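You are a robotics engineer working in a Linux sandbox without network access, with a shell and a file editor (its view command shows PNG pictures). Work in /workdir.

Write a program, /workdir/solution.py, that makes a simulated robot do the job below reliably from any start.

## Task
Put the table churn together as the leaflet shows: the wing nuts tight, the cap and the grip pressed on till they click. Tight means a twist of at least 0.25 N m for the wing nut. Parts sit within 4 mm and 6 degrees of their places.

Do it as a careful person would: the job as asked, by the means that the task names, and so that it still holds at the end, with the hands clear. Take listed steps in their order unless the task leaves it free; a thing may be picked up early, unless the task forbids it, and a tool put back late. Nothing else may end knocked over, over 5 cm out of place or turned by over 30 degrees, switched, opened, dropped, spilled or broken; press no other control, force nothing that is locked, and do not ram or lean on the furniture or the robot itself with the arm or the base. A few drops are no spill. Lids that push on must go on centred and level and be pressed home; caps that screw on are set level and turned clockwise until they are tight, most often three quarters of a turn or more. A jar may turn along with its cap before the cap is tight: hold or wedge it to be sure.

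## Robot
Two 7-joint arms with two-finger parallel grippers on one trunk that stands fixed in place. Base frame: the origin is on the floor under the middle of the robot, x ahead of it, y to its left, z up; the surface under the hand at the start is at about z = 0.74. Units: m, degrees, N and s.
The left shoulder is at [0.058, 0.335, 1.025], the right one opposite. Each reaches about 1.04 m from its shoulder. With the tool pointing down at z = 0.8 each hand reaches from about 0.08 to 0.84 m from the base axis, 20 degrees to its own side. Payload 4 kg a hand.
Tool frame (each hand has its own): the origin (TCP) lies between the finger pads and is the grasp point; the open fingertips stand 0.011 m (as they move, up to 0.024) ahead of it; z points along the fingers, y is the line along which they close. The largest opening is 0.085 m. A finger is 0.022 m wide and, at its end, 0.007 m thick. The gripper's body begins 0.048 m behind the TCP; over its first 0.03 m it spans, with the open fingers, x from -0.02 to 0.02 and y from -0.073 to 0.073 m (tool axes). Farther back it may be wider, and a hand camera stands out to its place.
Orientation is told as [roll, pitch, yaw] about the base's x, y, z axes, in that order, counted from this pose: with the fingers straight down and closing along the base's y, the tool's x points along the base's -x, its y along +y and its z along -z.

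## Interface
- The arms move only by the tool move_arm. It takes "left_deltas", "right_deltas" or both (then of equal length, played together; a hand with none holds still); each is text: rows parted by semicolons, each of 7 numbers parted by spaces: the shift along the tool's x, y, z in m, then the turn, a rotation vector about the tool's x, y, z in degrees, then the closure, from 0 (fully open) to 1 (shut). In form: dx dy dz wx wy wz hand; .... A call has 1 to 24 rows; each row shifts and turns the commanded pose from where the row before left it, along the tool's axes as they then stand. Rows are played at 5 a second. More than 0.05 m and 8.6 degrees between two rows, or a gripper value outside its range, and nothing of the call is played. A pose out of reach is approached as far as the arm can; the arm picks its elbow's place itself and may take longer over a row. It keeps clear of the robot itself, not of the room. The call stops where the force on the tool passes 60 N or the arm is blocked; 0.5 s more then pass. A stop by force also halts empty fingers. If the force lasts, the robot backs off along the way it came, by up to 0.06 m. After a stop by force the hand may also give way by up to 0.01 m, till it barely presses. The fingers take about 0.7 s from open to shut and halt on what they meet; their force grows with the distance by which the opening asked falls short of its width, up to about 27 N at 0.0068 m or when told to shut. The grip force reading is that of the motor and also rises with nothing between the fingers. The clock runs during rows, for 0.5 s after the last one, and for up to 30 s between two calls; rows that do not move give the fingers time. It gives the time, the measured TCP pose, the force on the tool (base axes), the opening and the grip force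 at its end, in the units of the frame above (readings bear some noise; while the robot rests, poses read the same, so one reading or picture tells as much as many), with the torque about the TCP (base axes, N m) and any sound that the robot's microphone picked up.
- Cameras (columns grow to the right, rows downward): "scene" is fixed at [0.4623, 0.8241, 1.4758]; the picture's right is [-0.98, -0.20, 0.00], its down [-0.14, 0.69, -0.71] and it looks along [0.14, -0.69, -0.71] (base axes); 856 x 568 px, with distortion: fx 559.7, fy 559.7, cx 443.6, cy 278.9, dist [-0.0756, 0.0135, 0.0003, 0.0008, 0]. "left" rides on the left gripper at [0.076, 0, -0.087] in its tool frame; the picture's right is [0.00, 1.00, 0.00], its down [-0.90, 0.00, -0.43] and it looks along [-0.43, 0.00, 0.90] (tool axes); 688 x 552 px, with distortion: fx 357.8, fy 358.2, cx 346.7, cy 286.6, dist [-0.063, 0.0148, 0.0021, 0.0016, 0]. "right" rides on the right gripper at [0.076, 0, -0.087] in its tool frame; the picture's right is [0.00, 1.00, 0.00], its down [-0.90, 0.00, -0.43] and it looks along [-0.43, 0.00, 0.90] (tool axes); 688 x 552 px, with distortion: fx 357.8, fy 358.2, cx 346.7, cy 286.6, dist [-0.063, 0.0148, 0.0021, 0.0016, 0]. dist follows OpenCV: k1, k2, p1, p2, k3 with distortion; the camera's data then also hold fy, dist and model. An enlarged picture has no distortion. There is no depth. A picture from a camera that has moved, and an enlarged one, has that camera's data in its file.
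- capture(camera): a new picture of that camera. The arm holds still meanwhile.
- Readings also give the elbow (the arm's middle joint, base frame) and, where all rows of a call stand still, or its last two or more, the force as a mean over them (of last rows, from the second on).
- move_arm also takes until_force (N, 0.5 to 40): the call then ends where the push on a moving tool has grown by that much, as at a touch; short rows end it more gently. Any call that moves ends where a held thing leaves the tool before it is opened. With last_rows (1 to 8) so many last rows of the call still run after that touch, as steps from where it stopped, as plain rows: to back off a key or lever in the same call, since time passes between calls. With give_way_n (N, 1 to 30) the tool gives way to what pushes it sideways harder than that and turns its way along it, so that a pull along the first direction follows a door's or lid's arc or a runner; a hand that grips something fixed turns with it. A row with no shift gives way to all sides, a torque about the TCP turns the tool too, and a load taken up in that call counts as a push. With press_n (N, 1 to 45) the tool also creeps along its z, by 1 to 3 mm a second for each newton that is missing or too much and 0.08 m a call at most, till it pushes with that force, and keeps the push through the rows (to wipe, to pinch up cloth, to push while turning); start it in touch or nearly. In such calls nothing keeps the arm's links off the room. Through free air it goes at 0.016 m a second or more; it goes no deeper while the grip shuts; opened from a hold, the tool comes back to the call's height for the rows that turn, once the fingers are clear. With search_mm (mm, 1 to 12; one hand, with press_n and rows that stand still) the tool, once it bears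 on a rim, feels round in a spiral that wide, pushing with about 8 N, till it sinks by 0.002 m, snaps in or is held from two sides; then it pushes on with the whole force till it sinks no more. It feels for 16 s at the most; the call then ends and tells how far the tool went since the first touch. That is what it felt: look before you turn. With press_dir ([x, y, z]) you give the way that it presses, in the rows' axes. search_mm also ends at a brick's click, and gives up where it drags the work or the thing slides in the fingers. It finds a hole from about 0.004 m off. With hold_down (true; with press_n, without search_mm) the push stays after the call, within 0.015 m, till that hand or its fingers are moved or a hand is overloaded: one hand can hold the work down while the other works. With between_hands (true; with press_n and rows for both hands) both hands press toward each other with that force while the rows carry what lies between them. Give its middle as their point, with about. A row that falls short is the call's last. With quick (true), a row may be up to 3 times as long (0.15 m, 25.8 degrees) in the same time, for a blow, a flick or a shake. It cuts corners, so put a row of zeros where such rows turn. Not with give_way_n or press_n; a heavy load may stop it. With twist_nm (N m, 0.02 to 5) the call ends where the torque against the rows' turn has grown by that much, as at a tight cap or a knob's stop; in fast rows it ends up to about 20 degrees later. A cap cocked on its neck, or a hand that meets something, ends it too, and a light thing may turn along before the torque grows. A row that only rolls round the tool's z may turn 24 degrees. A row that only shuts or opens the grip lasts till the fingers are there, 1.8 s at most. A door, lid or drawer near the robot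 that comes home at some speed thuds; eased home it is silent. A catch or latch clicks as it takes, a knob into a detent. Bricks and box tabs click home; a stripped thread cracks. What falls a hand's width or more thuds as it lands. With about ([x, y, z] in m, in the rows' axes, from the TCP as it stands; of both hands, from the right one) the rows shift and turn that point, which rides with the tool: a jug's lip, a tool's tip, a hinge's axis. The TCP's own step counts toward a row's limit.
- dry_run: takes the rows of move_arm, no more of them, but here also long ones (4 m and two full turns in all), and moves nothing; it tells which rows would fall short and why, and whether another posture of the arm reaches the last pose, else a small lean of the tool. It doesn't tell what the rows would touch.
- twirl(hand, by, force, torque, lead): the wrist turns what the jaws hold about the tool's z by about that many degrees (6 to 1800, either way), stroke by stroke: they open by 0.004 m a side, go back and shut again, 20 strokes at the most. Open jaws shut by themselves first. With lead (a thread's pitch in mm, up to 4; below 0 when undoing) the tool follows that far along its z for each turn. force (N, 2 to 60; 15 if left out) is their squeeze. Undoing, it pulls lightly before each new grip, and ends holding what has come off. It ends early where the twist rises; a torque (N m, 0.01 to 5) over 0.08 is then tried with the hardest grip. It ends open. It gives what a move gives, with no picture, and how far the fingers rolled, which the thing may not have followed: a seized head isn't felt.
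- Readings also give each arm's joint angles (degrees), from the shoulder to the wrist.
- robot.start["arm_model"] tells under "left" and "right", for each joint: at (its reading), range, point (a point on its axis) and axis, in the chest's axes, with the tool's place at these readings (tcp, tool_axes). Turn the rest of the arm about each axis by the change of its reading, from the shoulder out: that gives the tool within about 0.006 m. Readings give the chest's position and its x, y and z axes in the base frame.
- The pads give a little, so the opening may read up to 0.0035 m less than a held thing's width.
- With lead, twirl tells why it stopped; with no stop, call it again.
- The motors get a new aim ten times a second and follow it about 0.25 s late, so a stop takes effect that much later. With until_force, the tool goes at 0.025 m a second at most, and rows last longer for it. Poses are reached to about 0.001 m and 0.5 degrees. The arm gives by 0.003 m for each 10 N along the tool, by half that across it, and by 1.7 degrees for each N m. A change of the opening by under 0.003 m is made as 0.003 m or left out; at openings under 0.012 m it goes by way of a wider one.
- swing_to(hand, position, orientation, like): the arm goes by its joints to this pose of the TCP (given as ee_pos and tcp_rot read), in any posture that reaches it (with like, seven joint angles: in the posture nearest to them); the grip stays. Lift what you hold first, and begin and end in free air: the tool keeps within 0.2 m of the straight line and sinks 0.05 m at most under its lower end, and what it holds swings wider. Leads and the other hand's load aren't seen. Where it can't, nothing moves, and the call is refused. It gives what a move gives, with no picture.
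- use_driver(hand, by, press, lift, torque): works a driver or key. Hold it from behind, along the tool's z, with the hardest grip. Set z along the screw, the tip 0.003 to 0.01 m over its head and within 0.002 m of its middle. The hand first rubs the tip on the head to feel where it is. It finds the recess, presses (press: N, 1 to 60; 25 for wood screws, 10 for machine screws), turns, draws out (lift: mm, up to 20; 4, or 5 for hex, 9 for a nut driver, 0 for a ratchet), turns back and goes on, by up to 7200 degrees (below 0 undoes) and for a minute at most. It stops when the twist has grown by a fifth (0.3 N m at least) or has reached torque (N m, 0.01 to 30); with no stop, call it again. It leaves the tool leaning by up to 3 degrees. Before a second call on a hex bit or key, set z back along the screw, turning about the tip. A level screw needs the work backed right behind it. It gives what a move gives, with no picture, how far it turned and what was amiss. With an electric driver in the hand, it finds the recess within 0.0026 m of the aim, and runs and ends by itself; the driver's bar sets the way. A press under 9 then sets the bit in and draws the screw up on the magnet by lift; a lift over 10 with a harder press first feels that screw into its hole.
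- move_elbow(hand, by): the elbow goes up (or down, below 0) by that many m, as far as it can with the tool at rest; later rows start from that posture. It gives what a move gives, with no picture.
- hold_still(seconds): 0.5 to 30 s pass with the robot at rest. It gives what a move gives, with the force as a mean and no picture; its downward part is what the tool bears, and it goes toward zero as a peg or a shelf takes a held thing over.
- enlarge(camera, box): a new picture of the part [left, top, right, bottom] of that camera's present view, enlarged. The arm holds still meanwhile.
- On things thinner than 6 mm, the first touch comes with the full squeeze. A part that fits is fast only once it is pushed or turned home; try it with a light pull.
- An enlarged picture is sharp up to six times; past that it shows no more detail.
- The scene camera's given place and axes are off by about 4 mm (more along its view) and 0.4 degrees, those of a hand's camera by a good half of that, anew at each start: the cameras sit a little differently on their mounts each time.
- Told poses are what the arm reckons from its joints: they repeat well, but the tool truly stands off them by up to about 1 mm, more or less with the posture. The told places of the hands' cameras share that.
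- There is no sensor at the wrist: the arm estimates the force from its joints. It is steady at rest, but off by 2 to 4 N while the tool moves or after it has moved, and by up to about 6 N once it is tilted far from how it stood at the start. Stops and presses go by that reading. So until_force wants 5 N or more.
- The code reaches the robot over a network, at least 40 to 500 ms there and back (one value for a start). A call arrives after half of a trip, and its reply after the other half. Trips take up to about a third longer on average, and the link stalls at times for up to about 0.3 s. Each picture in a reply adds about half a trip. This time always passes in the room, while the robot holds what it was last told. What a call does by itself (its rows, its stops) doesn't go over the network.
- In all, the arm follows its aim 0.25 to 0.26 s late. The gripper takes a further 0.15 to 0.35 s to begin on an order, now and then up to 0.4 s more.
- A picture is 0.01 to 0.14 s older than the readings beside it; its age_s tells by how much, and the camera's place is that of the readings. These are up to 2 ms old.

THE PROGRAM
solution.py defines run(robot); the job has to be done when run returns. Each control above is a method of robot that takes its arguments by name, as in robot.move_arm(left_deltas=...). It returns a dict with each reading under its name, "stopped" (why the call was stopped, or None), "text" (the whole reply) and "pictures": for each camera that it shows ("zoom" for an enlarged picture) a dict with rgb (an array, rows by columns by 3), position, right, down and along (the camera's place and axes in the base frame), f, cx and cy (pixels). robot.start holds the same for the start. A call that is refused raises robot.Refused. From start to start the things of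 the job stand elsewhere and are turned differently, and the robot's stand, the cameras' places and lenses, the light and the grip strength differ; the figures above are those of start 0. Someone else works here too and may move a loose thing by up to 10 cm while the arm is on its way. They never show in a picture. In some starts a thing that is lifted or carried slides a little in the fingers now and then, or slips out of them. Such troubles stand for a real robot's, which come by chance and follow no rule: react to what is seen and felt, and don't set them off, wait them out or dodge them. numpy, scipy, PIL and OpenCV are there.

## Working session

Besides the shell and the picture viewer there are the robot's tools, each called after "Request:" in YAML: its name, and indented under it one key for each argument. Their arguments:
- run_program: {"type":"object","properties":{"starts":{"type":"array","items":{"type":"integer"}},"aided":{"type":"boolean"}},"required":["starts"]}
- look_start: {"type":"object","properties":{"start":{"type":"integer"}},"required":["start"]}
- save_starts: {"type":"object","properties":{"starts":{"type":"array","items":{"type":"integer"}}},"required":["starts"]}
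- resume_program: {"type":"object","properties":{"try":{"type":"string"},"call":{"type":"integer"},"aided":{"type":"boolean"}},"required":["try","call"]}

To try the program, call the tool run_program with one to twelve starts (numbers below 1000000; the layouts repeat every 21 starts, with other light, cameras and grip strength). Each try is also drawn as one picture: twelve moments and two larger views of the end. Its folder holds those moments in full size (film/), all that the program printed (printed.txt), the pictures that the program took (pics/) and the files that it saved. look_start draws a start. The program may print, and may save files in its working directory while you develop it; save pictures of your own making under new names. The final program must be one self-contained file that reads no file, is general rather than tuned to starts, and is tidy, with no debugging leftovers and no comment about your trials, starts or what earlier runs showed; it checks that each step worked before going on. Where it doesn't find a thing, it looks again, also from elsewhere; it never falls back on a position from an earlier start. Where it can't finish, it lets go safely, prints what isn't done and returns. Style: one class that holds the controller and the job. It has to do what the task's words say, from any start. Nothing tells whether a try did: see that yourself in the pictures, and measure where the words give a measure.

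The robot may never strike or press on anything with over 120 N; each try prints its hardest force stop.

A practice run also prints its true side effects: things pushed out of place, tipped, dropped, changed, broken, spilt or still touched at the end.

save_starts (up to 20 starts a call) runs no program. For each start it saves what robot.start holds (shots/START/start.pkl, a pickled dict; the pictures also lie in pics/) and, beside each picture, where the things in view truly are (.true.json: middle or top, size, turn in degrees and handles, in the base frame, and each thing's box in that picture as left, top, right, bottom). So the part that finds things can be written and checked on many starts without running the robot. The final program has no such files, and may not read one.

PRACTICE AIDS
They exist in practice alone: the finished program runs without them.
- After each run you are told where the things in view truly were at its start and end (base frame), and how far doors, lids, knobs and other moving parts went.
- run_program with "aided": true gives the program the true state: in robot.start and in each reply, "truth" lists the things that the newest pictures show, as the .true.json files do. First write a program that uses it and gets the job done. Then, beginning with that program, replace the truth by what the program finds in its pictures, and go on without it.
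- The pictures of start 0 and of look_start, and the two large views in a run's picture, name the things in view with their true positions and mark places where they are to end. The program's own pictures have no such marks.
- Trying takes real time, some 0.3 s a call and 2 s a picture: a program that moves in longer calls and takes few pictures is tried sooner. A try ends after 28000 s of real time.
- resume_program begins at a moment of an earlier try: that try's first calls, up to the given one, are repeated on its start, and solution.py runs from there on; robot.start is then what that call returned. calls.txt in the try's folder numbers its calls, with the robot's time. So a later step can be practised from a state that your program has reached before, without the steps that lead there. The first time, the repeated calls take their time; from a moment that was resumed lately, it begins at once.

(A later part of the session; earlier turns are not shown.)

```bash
        return bare & inside(small, pixels) | hidden(points + [0, 0, 0.001], view.camera[:3, 3], churn)

    def choose_tub_place(self, view):
        """The nearest place on bare table at which both arms can work on the tub."""
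        ring, options = circle(0.088, 0.0, sides=24), []
        for shift in grid(0.01, 0.24, 0.12, 0):
            way = np.r_[self.tub[:2, 3], TABLE] + np.linspace(0, 1, 6)[1:, None] * shift
            if shift[0] > 0.06 or self.free_table(view, (way[:, None] + ring).reshape(-1, 3)).mean() < 0.99:
                continue
            crowding = 1 - self.free_table(view, way[-1] + np.vstack([ring * 1.25, ring * 1.5])).mean()
            for turn in (0, -25, 25, -50, 50):
                pose = frame(shift) @ self.tub @ frame(yaw=turn)
                options.append((40 * self.tub_strain(pose) + crowding + np.linalg.norm(shift) + abs(turn) * 0.002, pose))
        return min(options, key=lambda option: option[0])[1] if options else self.tub

    def bring_tub_near(self, slack=0.004):
        """Slides the tub to where both arms reach over it."""
        if self.tub is None:
            self.find_tub("left")
        for _ in range(3):
            if self.tub_strain(self.tub) < slack:
                return
            hand = "left" if self.tub[1, 3] > 0 else "right"
            self.fingers(hand, 0.085)
            self.travel(hand, self.pointing(hand, (0.5, self.tub[1, 3], 1.08), 25, -8))
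            self.find_tub(hand)
            goal = self.choose_tub_place(self.whole_view[hand])
            if self.tub_strain(goal) > self.tub_strain(self.tub) - 0.002:
                return
            self.slide_tub(hand, goal)

    def slide_tub(self, hand, goal):
        """Pinches the tub's wall and slides it along the table."""
        opening = 0.026 if "can" in self.fitted else 0.04
        grasps = [frame(yaw=around) @ frame((TUB_WALL, 0, 0.113), flip, pitch) @ DOWN for pitch in (0, -15)
                  for around in (*range(45, 136, 15), *range(225, 316, 15)) for flip in (90, -90)]
        pull = (goal - self.tub)[:3, 3]

        def cost(grasp):
            ends = [raised(self.tub @ grasp, 0.12), goal @ grasp]
            lead = (self.tub[:3, :3] @ grasp[:3, 3]) @ pull / (np.linalg.norm(pull) + 1e-6)
            turn = abs(self.wind(hand, ends[0]) - self.wind(hand, ends[1]))
            squeeze = max(0.0, -self.clearance(self.tub @ grasp, opening, "tub")) if self.loose else 0.0
            return sum(20 * self.strain(hand, pose) for pose in ends) + (turn > 120) - lead + 30 * squeeze + abs(grasp[2, 0])

        grasp = min(grasps, key=cost)
        self.fingers(hand, opening)
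        self.travel(hand, self.above(hand, self.tub @ grasp))
        self.find_tub(hand)
        self.travel(hand, self.above(hand, self.tub @ grasp))
        if self.lower(hand, self.tub @ grasp) < 0.006:
            self.fingers(hand, 0)
            if 0.005 < self.opening(hand) < 0.016:
                self.move(hand, goal @ grasp, step=0.008)
                moved = self.tool(hand) @ inv(grasp)
                self.tub = frame((*moved[:2, 3], TABLE), heading(moved))
        self.let_go(hand, opening)
        self.fingers(hand, 0.085)
        self.travel(hand, self.pointing(hand, (*self.tub[:2, 3], 1.04), 35))
        self.find_tub(hand)

    def calibrate_camera(self, hand):
        """Finds how the hand's camera sits on its mount by looking into the tub at four turns of the wrist."""
        self.bring_tub_near(0.012)
        self.mount_error[hand] = np.zeros(6)
        self.fingers(hand, 0.085)
        self.travel(hand, self.pointing(hand, (*self.tub[:2, 3], 1.02), 20))
        self.find_tub(hand)
        views, poses, place = [], [], (*self.tub[:2, 3], 0.97)
        for wind in (20, 110, 200, 290):
            self.go(hand, self.pointing(hand, place, wind))
            views.append(self.look(hand))
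            if not self.see_tub(hand, views[-1], self.tub):
                raise RuntimeError("the tub did not stay in view")
            poses.append(self.tub)
        error, pose = calibrate(views, SHAPES["tub"], poses)
        if min(support(correct(view, error), SHAPES["tub"], pose) for view in views) < FOUND:
            raise RuntimeError(f"the {hand} camera's views of the tub do not agree")
        self.mount_error[hand], self.tub = error, pose

    # ------------------------------------------------------------ picking up

    @staticmethod
    def grasps(name, pose, slants):
        """Tool poses that close the fingers on a part at this pose, slanted to its axis by each of these angles."""
        spec, tools = PARTS[name], []
        turns = range(0, 360, {0: 15, 90: 45}.get(spec.period, 180))
        pinches = [frame(yaw=turn) @ frame((0, side, spec.pinch))
                   for turn in turns for side in ((CAN_WALL, -CAN_WALL) if name == "can" else (0,))]
        floor = lowest(spec.model, pose) + 0.002
        for pinch in pinches:
            for slant in slants:
                tool = pose @ pinch @ frame(pitch=slant) @ DOWN @ frame((0, 0, spec.bite - fingertip(spec.width)))
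                if tool[2, 2] < 0 and abs(tool[2, 1]) < 0.35 and pitch_allowed(np.degrees(np.arcsin(tool[2, 0]))):
                    tools.append(raised(tool, max(0.0, floor - lowest(gripper(round(spec.width * 1000)), tool))))
        return tools

    def seize(self, hand, name, tool):
        """Closes the fingers on a part near this tool pose, after a last look at it."""
        spec, grasp = PARTS[name], inv(self.loose[name]) @ tool
        back = frame((0, 0, carry(inv(grasp), spec.model.points)[:, 2].min() - fingertip(spec.width) - 0.02))
        self.fingers(hand, 0.085 if name == "can" else spec.opening + 0.015)
        self.travel(hand, tool @ back)
        pose = self.confirm(hand, name, self.loose[name])
        if pose is None or abs(lean(pose) - lean(self.loose[name])) > 15:
            raise RuntimeError(f"the {name} is no longer where it was")
        pose = nearest_twin(name, pose, self.loose[name])
        self.loose[name] = pose
        self.closure[hand] = 1 - spec.opening / 0.085
        self.go(hand, pose @ grasp @ back, exact=True)
        if self.lower(hand, pose @ grasp) > 0.004:
            raise RuntimeError(f"the fingers met something over the {name}")
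        self.fingers(hand, 0)
        if not self.holds(hand, name):
            raise RuntimeError(f"the fingers missed the {name}")
        return inv(grasp)

    def lift(self, hand, name, tool):
        """Takes hold of a loose part; one that lies on the churn is first eased off it."""
        in_hand = self.seize(hand, name, tool)
        if self.on_churn(name) and not self.move(hand, self.tool(hand) @ frame((0, 0, -0.02)), step=0.005, until_force=9):
            self.fitted[name] = inv(self.tub) @ self.loose.pop(name)
            raise RuntimeError(f"the {name} does not come off the churn")
        self.held[hand] = (name, in_hand)

    def on_churn(self, name):
        pose = self.loose.get(name)
        return pose is not None and apart(pose, self.tub) < (0.11 if pose[2, 3] > TABLE + 0.1 else 0.04)

    def pick_up(self, hand, name):
        """Takes a part so that it can go straight onto its place; where that can't be done, shifts it first."""
        def cost(tool):
            in_hand = inv(tool) @ pose
            return (self.effort(hand, name, tool) + 10 * self.strain(hand, raised(tool, 0.1)) + 2 * abs(in_hand[0, 2])
                    + min(self.seat_cost(hand, name, seat, in_hand) for seat in self.seats(name)))

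        for tries_left in (3, 2, 1, 0):
            if not self.on_churn(name):
                self.find(hand, name)
            pose, options = self.loose[name], []
            for slants in [(0,)] + ([] if name in (*STUD_AT, *PUSH_FITS) else [(-15, 15), (-30, 30)]):
                if lean(pose) < 45 and not (options and options[0][0] < 1):
                    options += [(cost(tool), tool) for tool in self.grasps(name, pose, slants)]
                    options.sort(key=lambda option: option[0])
            if options and (options[0][0] < 1.5 or not tries_left or not self.shift(hand, name, options[0][0])):
                return self.lift(hand, name, options[0][1])
            if not options and not self.shift(hand, name, np.inf):
                break
        raise RuntimeError(f"the {name} cannot be taken as it lies")

    def stands(self, hand, name, in_hand):
        """(cost, tool pose) for setting a part down on a free place: upright if the wrist allows, else on its side."""
        spec, options = PARTS[name], []
        slant = np.degrees(np.arctan2(in_hand[0, 2], -in_hand[2, 2]))
        pitch = next((pitch for pitch in (slant, slant - 90, slant + 90) if pitch_allowed(pitch)), None)
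        taken = [carry(pose, PARTS[other].model.middle) for other, pose in self.loose.items() if other != name]
        for owner, home in self.homes.items():
            if pitch is None or PARTS[owner].hand != hand or any(np.linalg.norm((home - other)[:2]) < 0.04 for other in taken):
                continue
            for wind in range(10, 320, 30):
                tool = self.pointing(hand, home, wind, pitch)
                low = min(lowest(spec.model, tool @ in_hand), lowest(gripper(round(spec.width * 1000)), tool))
                tool = frame((*(home - carry(tool @ in_hand, spec.model.middle))[:2], TABLE + 0.004 - low)) @ tool
                sideways = abs(pitch) / 90 * abs(wind - 120) / 150
                far = 30 * self.strain(hand, self.pointing(hand, (*home[:2], TABLE + 0.15), 90))
                options.append((self.effort(hand, name, tool) + sideways + far + 2 * (pitch != slant)
                                + apart(frame(home), self.loose[name]), tool))
        return options

    def shift(self, hand, name, bar):
        """Moves a part that is toppled, hemmed in or far off to a free place, if that costs less than the bar."""
        pose = self.loose[name]
        slants = [sign * slant for sign in (1, -1) for slant in (0, 25, 40, 50, 65, 90, 115, 155)]
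        picks = sorted(((self.effort(hand, name, tool), tool) for tool in self.grasps(name, pose, slants)), key=lambda pick: pick[0])
        best = {}
        for cost, tool in picks:
            best.setdefault(round((inv(tool) @ pose)[0, 2] * 10 + (inv(tool) @ pose)[2, 2] * 300), (cost, tool))
        plans = [(cost + min([option[0] for option in self.stands(hand, name, inv(tool) @ pose)], default=np.inf), tool)
                 for cost, tool in best.values() if cost < 3]
        cost, tool = min(plans, key=lambda plan: plan[0], default=(np.inf, None))
        if cost >= bar - 0.5:
            return False
        self.lift(hand, name, tool)
        self.go(hand, self.above(hand, self.tool(hand)))
        self.see_held(hand)
        self.set_down(hand)
        return True

    def set_down(self, hand):
        """Lowers what the hand holds onto a free place till it is felt, and lets go."""
        name, in_hand = self.held[hand]
        options = self.stands(hand, name, in_hand)
        goal = min(options, key=lambda option: option[0])[1] if options else self.loose[name] @ inv(in_hand)
        self.travel(hand, raised(goal, 0.06))
        self.lower(hand, raised(goal, -0.008), 6)
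        self.loose[name] = self.tool(hand) @ in_hand
        self.fitted.pop(name, None)
        self.let_go(hand, PARTS[name].opening + 0.008)

    # ------------------------------------------------------------ fitting

    def seats(self, name):
        """The poses that a part may take on the churn."""
        spec = PARTS[name]
        place, yaw = carry(self.tub, (STUD_AT.get(name, 0), 0, spec.seat)), heading(self.tub)
        under = {"dasher": "can", "lid": "can", "crank": "dasher", "cap": "dasher", "grip": "crank"}.get(name)
        if under in self.fitted:
            below = self.tub @ self.fitted[under]
            place[:2] = carry(below, {"can": (0, 0, 0.1), "dasher": (0, 0, 0.15), "crank": (CRANK_THROW, 0, 0.035)}[under])[:2]
            if name == "crank":
                yaw += wrap(heading(below) - yaw, 90)
        return [frame(place, yaw + turn) for turn in range(0, 360, {"dasher": 90, "bridge": 180, "crank": 180}.get(name, 15))]

    def seat_cost(self, hand, name, seat, in_hand):
        pose = seat @ inv(in_hand)
        cost = 100 * self.strain(hand, raised(pose, PARTS[name].entry + 0.01))
        cost += abs(self.wind(hand, pose) - 60) / (200 if name in STUD_AT else 2000)
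        if name == "can":
            cost += abs((inv(self.tub) @ pose)[0, 1]) / 2
        if name == "crank":
            cost += np.linalg.norm(self.to_wrist(hand, seat @ frame((CRANK_THROW, 0, 0)) @ DOWN)) - 0.5
        return cost

    def see_peg(self, hand, name):
        """Measures the stud, shaft or pin that a part goes onto."""
        if name in STUD_AT:
            model, pose, owner = SHAPES["stud"], self.tub @ frame((STUD_AT[name], 0, 0)), "tub"
        else:
            owner = "crank" if name == "grip" else "dasher"
            model, pose = SHAPES["crank" if name == "grip" else "shaft end"], self.tub @ self.fitted[owner]
        others = self.assembly(owner) + self.load(hand, self.tool(hand))
        pivot = frame(carry(pose, model.middle))
        span = (4, 4, 0, 0, 0, {"crank": 45, "grip": 8}.get(name, 0))
        share, found = settle(self.look_at(hand, model, pose), model, pose, pivot, span, (5, 5, 0.3, 0.1, 0.1, 9), others)
        if share < HINTED:
            raise RuntimeError(f"the place of the {name} cannot be made out")
        if owner == "tub":
            self.tub = frame(carry(found, model.middle) - pivot[:3, 3]) @ self.tub
        else:
            self.fitted[owner] = inv(self.tub) @ found

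    def line_up(self, hand, name):
        """Brings the held part over its measured place; gives that place."""
        def hover(seat):
            return self.above(hand, seat @ inv(self.held[hand][1]))

        self.fitted.pop(name, None)
        for _ in range(3):
            seat = min(self.seats(name), key=lambda other: self.seat_cost(hand, name, other, self.held[hand][1]))
            level_axes = frame(yaw=heading(hover(seat)))
            aside = [frame(carry(level_axes, (0.025, side * 0.035, 0))) @ hover(seat) for side in (1, -1)]
            self.travel(hand, min(aside, key=lambda pose: np.linalg.norm(self.to_wrist(hand, pose))))
            before = self.tub
            self.see_held(hand)
            self.find_tub(hand)
            if self.tub_strain(self.tub) > self.tub_strain(before) + 0.012:
                raise RuntimeError("the tub has been moved out of reach")
            if apart(before, self.tub) < 0.015:
                break
        if name in (*STUD_AT, "crank", *PUSH_FITS):
            self.see_peg(hand, name)
        seat = min(self.seats(name), key=lambda other: abs(wrap(heading(other) - heading(seat))))
        self.travel(hand, hover(seat))
        self.see_held(hand)
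        return seat

    def insert(self, hand, name):
        """Lowers the held part onto its place till it rests there."""
        spec = PARTS[name]
        for _ in range(3):
            seat = self.line_up(hand, name)
            self.fitted[name] = inv(self.tub) @ seat
            goal = seat @ inv(self.held[hand][1])
            self.go(hand, raised(goal, spec.entry), exact=True)
            short = self.lower(hand, raised(goal, -0.006)) - 0.006
            if short > spec.proud and self.holds(hand, name):
                short = self.wiggle(hand, raised(goal, -0.006)) - 0.006
            if not self.holds(hand, name):
                raise RuntimeError(f"the {name} slipped out of the fingers")
            if -0.0045 < short < spec.proud:
                del self.held[hand]
                return
        raise RuntimeError(f"the {name} does not go onto its place")

    def wiggle(self, hand, goal):
        """Eases a part that rests on an edge to all sides, with slight twists, till it sinks."""
        height = self.tool(hand)[2, 3] - goal[2, 3]
        for x, y, turn in ((1, 0, 3), (-1, 0, -3), (0, 1, 6), (0, -1, -6)):
            aim = frame(goal[:3, 3] + [x * 0.0013, y * 0.0013, 0], turn) @ frame(-goal[:3, 3]) @ goal
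            self.move(hand, raised(aim, height + 0.002))
            if self.lower(hand, aim) < height - 0.003:
                return self.lower(hand, goal)
        return height

    def inspect(self, hand, name, proud):
        """Looks whether a part sits on its place, at most that much too high; if not, it counts as loose again."""
        spec, model = PARTS[name], PARTS[name].model
        self.fingers(hand, 0.085)
        place = (*(self.tub @ self.fitted[name])[:2, 3], self.safe_height(hand, DOWN) + 0.02)
        self.travel(hand, self.pointing(hand, place, np.clip(self.wind(hand, self.tool(hand)), 10, 310)))
        self.find_tub(hand)
        pose, others = self.tub @ self.fitted[name], self.assembly(name)
        view, pivot = self.look_at(hand, model, pose, 0.02), frame(carry(pose, model.middle))
        turn = 90 if name in STUD_AT else 10 if spec.period else 0
        share, found = settle(view, model, pose, pivot, (4, 4, 1000 * proud, 0, 0, turn), ANY_WAY, others)
        if share < CLEAR:
            wide = settle(view, model, raised(pose, 0.012), raised(pivot, 0.012), (15, 15, 15, 10, 10, turn), ANY_WAY, others)
            share, found = wide if wide[0] > share + 0.05 else (share, found)
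        seat = self.seats(name)[0]
        if share > HINTED and apart(found, seat) < 0.004 and -0.003 < (found - seat)[2, 3] < proud and lean(found) < 5:
            self.fitted[name] = inv(self.tub) @ found
            return True
        del self.fitted[name]
        if share > FOUND:
            self.loose[name] = found
        return False

    def press_home(self, hand, limit):
        """Pushes straight down till a click is heard or the push reaches the limit (N), then eases off."""
        for _ in range(12):
            if self.clicked() or self.push(hand) > limit:
                break
            self.play(hand, [(0, 0, 0.001, 0, 0, 0)] * 2)
        self.play(hand, [(0, 0, -0.0003 * max(0.0, self.push(hand) - 3), 0, 0, 0)])

    def clicked(self):
        return "snap" in self.heard or "click" in self.heard

    def press_with_fingertips(self, hand, name):
        """Presses on a part's top with the shut fingers, harder than the grip can push."""
        top = carry(self.tub @ self.fitted[name], (0, 0, PARTS[name].model.points[:, 2].max() + fingertip(0.01)))
        pose = self.pointing(hand, top, self.wind(hand, self.tool(hand)))
        self.fingers(hand, 0)
        self.travel(hand, raised(pose, 0.015), exact=True)
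        if self.lower(hand, raised(pose, -0.005)) > 0.001:
            self.press_home(hand, 50)
        self.let_go(hand, 0)

    def screw_down(self, hand, name):
        """Turns the nut in the fingers half a turn at a time till it is tight."""
        spec, start = PARTS[name], self.tool(hand)
        seated = self.tub[2, 3] + spec.seat + spec.pinch - spec.bite + fingertip(spec.width)
        for stroke in range(1, 19):
            if self.stroke(hand):
                nut = frame((*self.tool(hand)[:2, 3], self.tub[2, 3] + spec.seat), heading(self.tool(hand)))
                self.fitted[name] = inv(self.tub) @ nut
                self.let_go(hand, 0.05)
                return
            self.fingers(hand, 0.05)
            self.play(hand, [(0, 0, 0, 0, 0, -22.5)] * 8)
            axis = frame((*start[:2, 3], max(seated, start[2, 3] - stroke * THREAD_PITCH / 2)), heading(self.tool(hand))) @ DOWN
            if np.linalg.norm((axis - self.tool(hand))[:3, 3]) > 0.0012:
                self.move(hand, axis)
            self.fingers(hand, 0)
            if not self.holds(hand, name):
                break
        raise RuntimeError(f"the {name} did not get tight")

    def stroke(self, hand):
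        """Turns the nut to the end of the wrist's stroke; tells whether it got tight on the way."""
        for _ in range(5):
            left = 240 - self.wind(hand, self.tool(hand))
            count = int(np.ceil(left / 15))
            if left < 2 or self.play(hand, [np.array([0, 0, THREAD_PITCH / 360, 0, 0, 1]) * left / count] * count, twist_nm=0.35):
                break
            if self.tighten(hand):
                return True
        return self.twist(hand) > 0.25 and self.tighten(hand)

    def tighten(self, hand):
        """Turns on in small steps till the nut takes about twice the twist that counts as tight."""
        twists = []
        while len(twists) < 14 and (len(twists) < 7 or max(twists[-2:]) > 0.2):
            self.play(hand, [(0, 0, 0, 0, 0, 1.5)] * 2)
            twists.append(self.twist(hand))
            if twists[-1] > 0.52:
                return True
        return np.mean(twists[-5:]) > 0.38

    def fit(self, name):
        """One step of the leaflet, taken up from wherever the part is now."""
        spec, hand = PARTS[name], PARTS[name].hand
        self.bring_tub_near(0.012)
        in_place = name in self.fitted and self.inspect(hand, name, spec.proud)
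        self.heard = ""
        if not in_place:
            self.pick_up(hand, name)
            self.insert(hand, name)
        if name in STUD_AT:
            if in_place:
                self.loose[name] = self.tub @ self.fitted[name]
                self.seize(hand, name, min(self.grasps(name, self.loose[name], (0,)), key=lambda tool: abs(self.wind(hand, tool) - 100)))
                self.loose[name] = frame(self.homes[name])
            self.screw_down(hand, name)
        elif name in PUSH_FITS:
            if not in_place:
                self.press_home(hand, 20)
                self.let_go(hand, spec.opening)
            if not self.clicked():
                self.press_with_fingertips(hand, name)
            if not self.clicked():
                raise RuntimeError(f"the {name} did not click")
        elif not in_place:
            self.let_go(hand, spec.opening - 0.008)
            if not self.inspect(hand, name, spec.proud):
                raise RuntimeError(f"the {name} does not sit on its place")
        self.loose.pop(name, None)
        self.done.add(name)

    def square_crank(self):
        """Turns the crank by its grip till it stands across the bridge, as the leaflet shows it."""
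        hand, spec = "right", PARTS["grip"]
        self.bring_tub_near(0.012)
        for _ in range(3):
            self.fingers(hand, 0.085)
            over = carry(self.tub @ self.fitted["crank"], (CRANK_THROW / 2, 0, 0))
            self.travel(hand, self.pointing(hand, (*over[:2], self.safe_height(hand, DOWN) + 0.02), 130))
            self.find_tub(hand)
            crank = self.see_crank(hand)
            if abs(wrap(heading(crank) - heading(self.tub) - 90, 180)) < 3:
                return
            hub = frame(crank[:3, 3])
            height = spec.seat - PARTS["crank"].seat + spec.pinch - spec.bite + fingertip(spec.width)
            start = self.pointing(hand, carry(hub @ frame(yaw=heading(crank)), (CRANK_THROW, 0, height)), 130)
            turn = min((wrap(heading(self.tub) + side - heading(crank)) for side in (90, -90)),
                       key=lambda by: np.linalg.norm(self.to_wrist(hand, hub @ frame(yaw=by) @ inv(hub) @ start)) + abs(by) / 500)
            self.fingers(hand, spec.opening)
            self.travel(hand, raised(start, 0.04), exact=True)
            self.lower(hand, start)
            self.fingers(hand, 0)
            if self.holds(hand, "grip"):
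                play = np.copysign(CRANK_PLAY, turn)
                about = [float(value) for value in carry(inv(self.tool(hand)), hub[:3, 3]) * [1, 1, 0]]
                self.play(hand, [(0, 0, 0, 0, 0, -(turn + play) / 18)] * 18 + [np.zeros(6)] * 2 + [(0, 0, 0, 0, 0, play / 2)] * 2, about=about)
                self.swing_crank(hub @ frame(yaw=turn) @ inv(hub))
            self.let_go(hand, spec.opening)
        raise RuntimeError("the crank does not stand across the bridge")

    def swing_crank(self, change):
        for name in ("crank", "grip"):
            self.fitted[name] = inv(self.tub) @ change @ self.tub @ self.fitted[name]

    def see_crank(self, hand):
        """Measures how the crank stands on the finished churn."""
        model, pose = SHAPES["crank"], self.tub @ self.fitted["crank"]
        view, pivot = self.look_at(hand, model, pose, 0.03), frame(pose[:3, 3])
        for turn in (12, 180):
            share, found = settle(view, model, pose, pivot, (3, 3, 0, 0, 0, turn), (3, 3, 1, 1, 1, 9), self.assembly("crank"))
            if share > FOUND:
                self.swing_crank(found @ inv(pose))
                return found
        raise RuntimeError("the crank cannot be made out")

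    # ------------------------------------------------------------ the job

    def attempt(self, step, *arguments):
        """Does a step, and after a mishap frees the hand and does it again."""
        for _ in range(6):
            try:
                step(*arguments)
                return True
            except (RuntimeError, self.robot.Refused) as trouble:
                print(f"Trouble: {trouble}")
                self.free_hand()
        return False

    def free_hand(self):
        """Sets down whatever the working hand still carries and draws it up, open."""
        hand = self.working
        for _ in range(2 if hand else 0):
            try:
                if hand in self.held:
                    self.fingers(hand, 0)
                if hand in self.held and self.opening(hand) > 0.0012:
                    self.set_down(hand)
                else:
                    self.let_go(hand, 0 if self.opening(hand) < 0.0012 else min(0.085, self.opening(hand) + 0.015))
                return
            except (RuntimeError, self.robot.Refused) as trouble:
                print(f"Trouble: {trouble}")

    def run(self):
        steps = [("bringing the tub within reach", self.bring_tub_near),
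                 *[(f"setting up the {hand} camera", self.calibrate_camera, hand) for hand in ("right", "left")],
                 *[(f"the {name}", self.fit, name) for name in PARTS if name != "tub"],
                 ("turning the crank across the bridge", self.square_crank)]
        while steps and self.attempt(*steps[0][1:]):
            steps.pop(0)
        if self.working:
            self.attempt(self.park, self.working)
        print("Not done: " + ", ".join(step[0] for step in steps) if steps else "The churn is put together.")


def run(robot):
    ChurnAssembler(robot).run()
EOF
cat >> src/b_parts.py <<'EOF'


def nearest_twin(name, pose, other):
    """Of the poses in which a part looks the same as in this one, that which is turned least from the other."""
    turn = heading(inv(other) @ pose)
    period = PARTS[name].period
    return pose @ frame(yaw=(wrap(turn, period) if period else 0) - turn)


def pitch_allowed(pitch):
    """Whether the hand can work near the table at this pitch; below 0 its camera hangs low."""
    return -44 < pitch < 72
EOF
python3 - <<'EOF'
p='dev/hooks.py'; s=open(p).read()
s=s.replace("    def slide_tub(","""    def lift(self, hand, name, tool):
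        ih = inv(tool) @ self.loose[name]
        _log('  lift', name, _p(self.loose[name]), 'tool', _p(tool @ DOWN), 'wind %.0f slant %.0f effort %.2f' % (self.wind(hand, tool), np.degrees(np.arctan2(ih[0, 2], -ih[2, 2])), self.effort(hand, name, tool))); super().lift(hand, name, tool)
    def slide_tub(""")
s=s.replace("        if 'twist_nm' in k or (len(rows) == 2 and np.any(rows[1])) or 'about' in k: _log('  play', self.state(hand))","        if 'twist_nm' in k or (len(rows) == 2 and np.any(rows[1])) or 'about' in k: _log('  play', self.state(hand))")
open(p,'w').write(s)
EOF
python3 dev/build.py dev; python3 -m pyflakes dev/sol.py 2>&1 | head; cat > dev/t7.py <<'EOF'
import sys,time,pickle; sys.path.insert(0,'/workdir/dev')
from ov import *
from lay import truth
class R: start={}
# search for the lying dasher
me=ChurnAssembler(R); me.tub=frame((.554,.006,.74),72)
ims=[]
for i in (39,40,41):
    v=load('018_start3',i); t=time.time(); f=me.spot(v,'dasher',v.tool[:3,3],.26)
    print(i,'%.1fs'%(time.time()-t),' | '.join('%.2f %s l%.0f'%(s,(carry(p,SHAPES['dasher'].middle)*1000).round(),lean(p)) for s,p in f[:3])); ims.append(overlay(v,SHAPES['dasher'],f[0][1]))
    if i==39: best=f[0][1]
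sheet(ims,3)
def plan(me,hand,name):
    def lift(h,n,tool):
        ih=inv(tool)@me.loose[n]; print('  pick',(tool[:3,3]*1000).round(),'wind %.0f pitch %.0f slant %.0f eff %.2f'%(me.wind(h,tool),np.degrees(np.arcsin(tool[2,0])),np.degrees(np.arctan2(ih[0,2],-ih[2,2])),me.effort(h,n,tool)),end=' ')
        c,tool=min(me.stands(h,n,ih),key=lambda o:o[0]); print('-> place',(tool[:3,3]*1000).round(),'wind %.0f pitch %.0f cost %.2f lean %.0f'%(me.wind(h,tool),np.degrees(np.arcsin(tool[2,0])),c,lean(tool@ih))); raise StopIteration
    me.lift=lift; t=time.time()
    try: print(me.shift(hand,name,np.inf))
    except StopIteration: pass
    return time.time()-t
me.homes={'can':np.array([.605,.39,.79]),'dasher':np.array([.553,.281,.82]),'lid':np.array([.463,.361,.757])}; me.loose={'lid':frame((.463,.361,.744)),'dasher':best}
print(plan(me,'left','dasher'))
for a in range(0,360,45):
    me.loose['dasher']=frame((.553,.281,.744),a)@frame((.12,0,0))@rests('dasher')[1][0]; print(a,end=''); plan(me,'left','dasher')
me.homes={'bridge':np.array([.562,-.195,.75]),'crank':np.array([.463,-.301,.76]),'first nut':np.array([.644,-.268,.75]),'cap':np.array([.574,-.261,.75]),'grip':np.array([.557,-.331,.76])}
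for a in range(0,360,45):
    me.loose={'grip':frame((.557,-.331,.744),a)@rests('grip')[1][0]}; print(a,end=''); plan(me,'right','grip')
for k in (1,2):
    me.loose={'cap':frame((.574,-.261,.744),30)@rests('cap')[k][0]}; print('cap',end=''); print(plan(me,'right','cap'))
EOF
OMP_NUM_THREADS=1 python3 dev/t7.py
```

```text
python3.13: No module named pyflakesTraceback (most recent call last):
  File "<stdin>", line 12, in <module>
  File "<stdin>", line 5, in rep
AssertionError: def plate(colour, corners, height):
    return solid(colour, [(x, y, z) for x, y, *_ in corners for z in (0, height)])

Traceback (most recent call last):
  File "/workdir/dev/t7.py", line 9, in <module>
    v=load('018_start3',i); t=time.time(); f=me.spot(v,'dasher',v.tool[:3,3],.26)
                                             ~~~~~~~^^^^^^^^^^^^^^^^^^^^^^^^^^^^^
  File "/workdir/dev/sol.py", line 715, in spot
    for lies in rests(name):
                ^^^^^
NameError: name 'rests' is not defined
```

View /workdir/view/a.png

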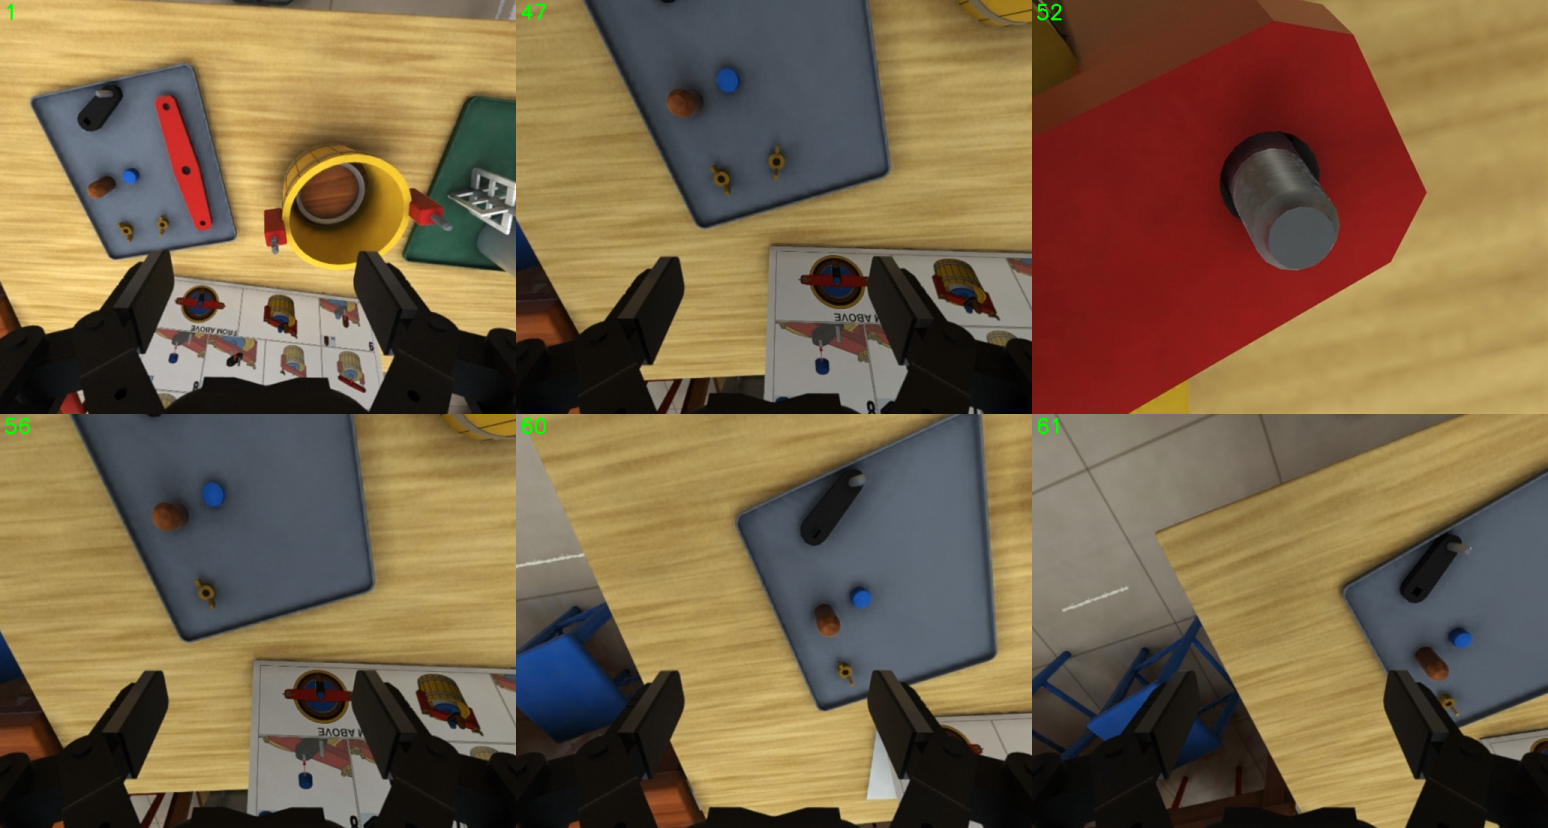

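```bash
cd /workdir && ls -la src dev runs | head -100 && cat src/a_geometry.py
```

```text
dev:
total 296
drwxr-xr-x 3 agent agent  4096 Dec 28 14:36 .
drwxr-xr-x 9 agent agent  4096 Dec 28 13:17 ..
-rw-r--r-- 1 agent agent  4055 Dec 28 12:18 base.py
-rw-r--r-- 1 agent agent   295 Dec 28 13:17 build.py
-rw-r--r-- 1 agent agent  2290 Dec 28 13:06 c1.py
-rw-r--r-- 1 agent agent   196 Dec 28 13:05 calL.pkl
-rw-r--r-- 1 agent agent   196 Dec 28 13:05 calR.pkl
-rw-r--r-- 1 agent agent  1824 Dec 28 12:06 e1.py
-rw-r--r-- 1 agent agent  3467 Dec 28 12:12 e2.py
-rw-r--r-- 1 agent agent  1756 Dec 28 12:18 e3.py
-rw-r--r-- 1 agent agent   869 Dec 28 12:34 e4.py
-rw-r--r-- 1 agent agent   960 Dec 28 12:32 e5.py
-rw-r--r-- 1 agent agent  1892 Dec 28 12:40 e6.py
-rw-r--r-- 1 agent agent  1895 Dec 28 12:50 e7.py
-rw-r--r-- 1 agent agent  2321 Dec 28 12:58 e8.py
-rw-r--r-- 1 agent agent  1599 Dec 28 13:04 g1.py
-rw-r--r-- 1 agent agent  3098 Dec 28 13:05 g2.py
-rw-r--r-- 1 agent agent   507 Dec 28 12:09 geo.py
-rw-r--r-- 1 agent agent  3782 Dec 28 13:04 geom.py
-rw-r--r-- 1 agent agent  5360 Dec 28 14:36 hooks.py
-rw-r--r-- 1 agent agent 65201 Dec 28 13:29 last_solution.py
-rw-r--r-- 1 agent agent   846 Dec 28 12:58 lay.py
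-rwxr-xr-x 1 agent agent   347 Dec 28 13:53 lg.sh
-rw-r--r-- 1 agent agent   782 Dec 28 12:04 mont.py
-rw-r--r-- 1 agent agent  1336 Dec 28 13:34 ov.py
-rw-r--r-- 1 agent agent  2529 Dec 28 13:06 parts.py
-rw-r--r-- 1 agent agent 68991 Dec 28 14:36 sol.py
drwxr-xr-x 2 agent agent  4096 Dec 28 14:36 src_v1
-rw-r--r-- 1 agent agent  1769 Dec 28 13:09 t1.py
-rw-r--r-- 1 agent agent   217 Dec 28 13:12 t2.py
-rw-r--r-- 1 agent agent   768 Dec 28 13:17 t3.py
-rw-r--r-- 1 agent agent   630 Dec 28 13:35 t4.py
-rw-r--r-- 1 agent agent   426 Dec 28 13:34 t5.py
-rw-r--r-- 1 agent agent   644 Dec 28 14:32 t6.py
-rw-r--r-- 1 agent agent  2007 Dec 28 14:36 t7.py
-rw-r--r-- 1 agent agent 16494 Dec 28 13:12 vis.py
-rw-r--r-- 1 agent agent   796 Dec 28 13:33 vv.py
-rw-r--r-- 1 agent agent   751 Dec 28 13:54 x1.py

runs:
total 120
drwxr-xr-x 26 agent agent  4096 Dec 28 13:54 .
drwxr-xr-x  9 agent agent  4096 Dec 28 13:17 ..
drwxr-xr-x  4 agent agent  4096 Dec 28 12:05 003_start12
drwxr-xr-x  3 agent agent  4096 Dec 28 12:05 004_start8
drwxr-xr-x  4 agent agent  4096 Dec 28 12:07 005_start8
drwxr-xr-x  4 agent agent  4096 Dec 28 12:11 006_start8
drwxr-xr-x  4 agent agent  4096 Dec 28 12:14 007_start8
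drwxr-xr-x  4 agent agent  4096 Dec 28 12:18 008_start8
drwxr-xr-x  4 agent agent  4096 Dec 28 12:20 009_start8
drwxr-xr-x  4 agent agent  4096 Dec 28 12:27 010_start8
drwxr-xr-x  4 agent agent  4096 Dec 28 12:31 011_start8
drwxr-xr-x  4 agent agent  4096 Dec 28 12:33 012_start0
drwxr-xr-x  4 agent agent  4096 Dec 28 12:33 012_start1
drwxr-xr-x  4 agent agent  4096 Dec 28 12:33 012_start8
drwxr-xr-x  4 agent agent  4096 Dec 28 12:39 013_start8
drwxr-xr-x  4 agent agent  4096 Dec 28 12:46 014_start8
drwxr-xr-x  4 agent agent  4096 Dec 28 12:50 015_start8
drwxr-xr-x  4 agent agent  4096 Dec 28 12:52 016_start8
drwxr-xr-x  4 agent agent  4096 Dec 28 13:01 017_start3
drwxr-xr-x  4 agent agent  4096 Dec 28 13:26 018_start3
drwxr-xr-x  4 agent agent  4096 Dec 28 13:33 019_start3
drwxr-xr-x  4 agent agent  4096 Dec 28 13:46 020_start0
drwxr-xr-x  4 agent agent  4096 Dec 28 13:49 020_start1
drwxr-xr-x  4 agent agent 12288 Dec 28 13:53 020_start4
drwxr-xr-x  4 agent agent 12288 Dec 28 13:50 020_start8
drwxr-xr-x  3 agent agent  4096 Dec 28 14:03 021_start4

src:
total 84
drwxr-xr-x 2 agent agent  4096 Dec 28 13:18 .
drwxr-xr-x 9 agent agent  4096 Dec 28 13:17 ..
-rw-r--r-- 1 agent agent  5516 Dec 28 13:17 a_geometry.py
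-rw-r--r-- 1 agent agent  5360 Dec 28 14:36 b_parts.py
-rw-r--r-- 1 agent agent 13558 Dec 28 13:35 c_vision.py
-rw-r--r-- 1 agent agent 44557 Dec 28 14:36 d_job.py
"""Puts the table churn together in the order of its leaflet.

Each part is found by fitting a model of its edges to the hand cameras' pictures. It is measured
again in the fingers, lowered onto its measured place till it is felt, and checked by sight.
"""
from functools import lru_cache
from types import SimpleNamespace as Record

import cv2
import numpy as np
from scipy.spatial import ConvexHull
from scipy.spatial.transform import Rotation


# ---------------------------------------------------------------- poses

def frame(place=(0, 0, 0), yaw=0.0, pitch=0.0, roll=0.0):
    """A 4 x 4 pose from a place and angles in degrees."""
    pose = np.eye(4)
    pose[:3, :3] = Rotation.from_euler("xyz", [roll, pitch, yaw], degrees=True).as_matrix()
    pose[:3, 3] = place
    return pose


def nudge(step):
    """The pose that shifts by step[:3] (m) and turns by the rotation vector step[3:] (rad)."""
    pose = np.eye(4)
    pose[:3, :3] = Rotation.from_rotvec(step[3:]).as_matrix()
    pose[:3, 3] = step[:3]
    return pose


def carry(pose, points):
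    return np.asarray(points) @ pose[:3, :3].T + pose[:3, 3]


def heading(pose):
    """The yaw of a part or a tool, taken from its y axis."""
    return np.degrees(np.arctan2(-pose[0, 1], pose[1, 1]))


def lean(pose):
    """Degrees by which a part's axis is off the vertical."""
    return np.degrees(np.arccos(np.clip(pose[2, 2], -1, 1)))


def raised(pose, height):
    return frame((0, 0, height)) @ pose


def apart(pose, other):
    return np.linalg.norm(pose[:2, 3] - other[:2, 3])


def wrap(angle, period=360):
    return (angle + period / 2) % period - period / 2


def grid(step, *halves):
    axes = [np.arange(-round(half / step), round(half / step) + 1) * step for half in halves]
    return np.stack(np.meshgrid(*axes, indexing="ij"), axis=-1).reshape(-1, len(halves))


inv = np.linalg.inv
DOWN = np.diag([-1.0, 1.0, -1.0, 1.0])


# ---------------------------------------------------------------- shapes

COLOURS = ("red", "blue", "yellow", "brass", "brown", "black", "steel", "wood")


def circle(radius, z, x=0.0, sides=32, start=0.0):
    angles = np.radians(start) + np.arange(sides) * 2 * np.pi / sides
    return np.c_[x + radius * np.cos(angles), radius * np.sin(angles), np.full(sides, z)]


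def edge_rows(a, b, face1, face2):
    """Points along an edge, each with its stretch of the edge and the normals of both faces."""
    count = int(np.ceil(np.linalg.norm(b - a) / 0.003))
    return [np.r_[a + (b - a) * (k + 0.5) / count, (b - a) / count, face1, face2] for k in range(count)]


def solid(colour, corners, bore=0.0):
    """A convex piece (corners in mm). One can look into it within bore mm of its axis."""
    corners = np.asarray(corners, float) / 1000
    hull = ConvexHull(corners)
    normals, rows = hull.equations[:, :3], []
    for face, (ends, neighbours) in enumerate(zip(hull.simplices, hull.neighbors)):
        for k, other in enumerate(neighbours):
            if other > face and normals[face] @ normals[other] < 0.99999:
                rows += edge_rows(*corners[np.delete(ends, k)], normals[face], normals[other])
    planes = np.unique(hull.equations.round(7), axis=0)
    return Record(colour=colour, rows=np.array(rows), corners=corners, planes=planes, bore=bore / 1000)


def lathe(colour, *profile, x=0.0, bore=0.0):
    """A turned piece from (radius, height) pairs in mm."""
    return solid(colour, np.vstack([circle(radius, z, x) for radius, z in profile]), bore)


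def block(colour, xs, ys, zs):
    return solid(colour, [(x, y, z) for x in xs for y in ys for z in zs])


def hole(colour, outline, up=1):
    """The rim of a hole (outline in mm) in a face that looks up or, with up = -1, down."""
    outline, rows = outline / 1000, []
    for a, b in zip(outline, np.roll(outline, -1, axis=0)):
        inward = outline.mean(axis=0) - (a + b) / 2
        rows += edge_rows(a, b, [0, 0, up], inward / np.linalg.norm(inward))
    return Record(colour=colour, rows=np.array(rows), planes=None, bore=0.0)


def shape(*pieces):
    rows = np.vstack([piece.rows for piece in pieces])
    low, high = rows[:, :3].min(axis=0), rows[:, :3].max(axis=0)
    return Record(rows=rows, points=rows[:, :3], middle=(low + high) / 2, size=np.linalg.norm(high - low),
                  colours=np.concatenate([[COLOURS.index(piece.colour)] * len(piece.rows) for piece in pieces]),
                  solids=[piece for piece in pieces if piece.planes is not None])


def hidden(points, eye, bodies):
    """Which points the (shape, pose) bodies hide from the eye."""
    covered = np.zeros(len(points), bool)
    for model, pose in bodies:
        back = inv(pose)
        start = carry(back, eye)
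        rays = carry(back, points) - start
        for piece in model.solids:
            gap = piece.planes[:, :3] @ start + piece.planes[:, 3] + 0.00015
            rate = rays @ piece.planes[:, :3].T
            reach = -gap / np.where(np.abs(rate) < 1e-12, 1e-12, rate)
            enter = np.where(rate < 0, reach, 0).max(axis=1)
            leave = np.where(rate >= 0, reach, 1).min(axis=1)
            entry = start + rays * enter[:, None]
            looks_in = (np.hypot(*entry[:, :2].T) < piece.bore) & (leave >= 1)
            covered |= (enter < np.minimum(leave, 1)) & ~looks_in
    return covered


def plate(colour, corners, height):
    return solid(colour, [(x, y, z) for x, y, *_ in corners for z in (0, height)])


def square(half, z):
    return circle(half * 2 ** 0.5, z, sides=4, start=45)
```

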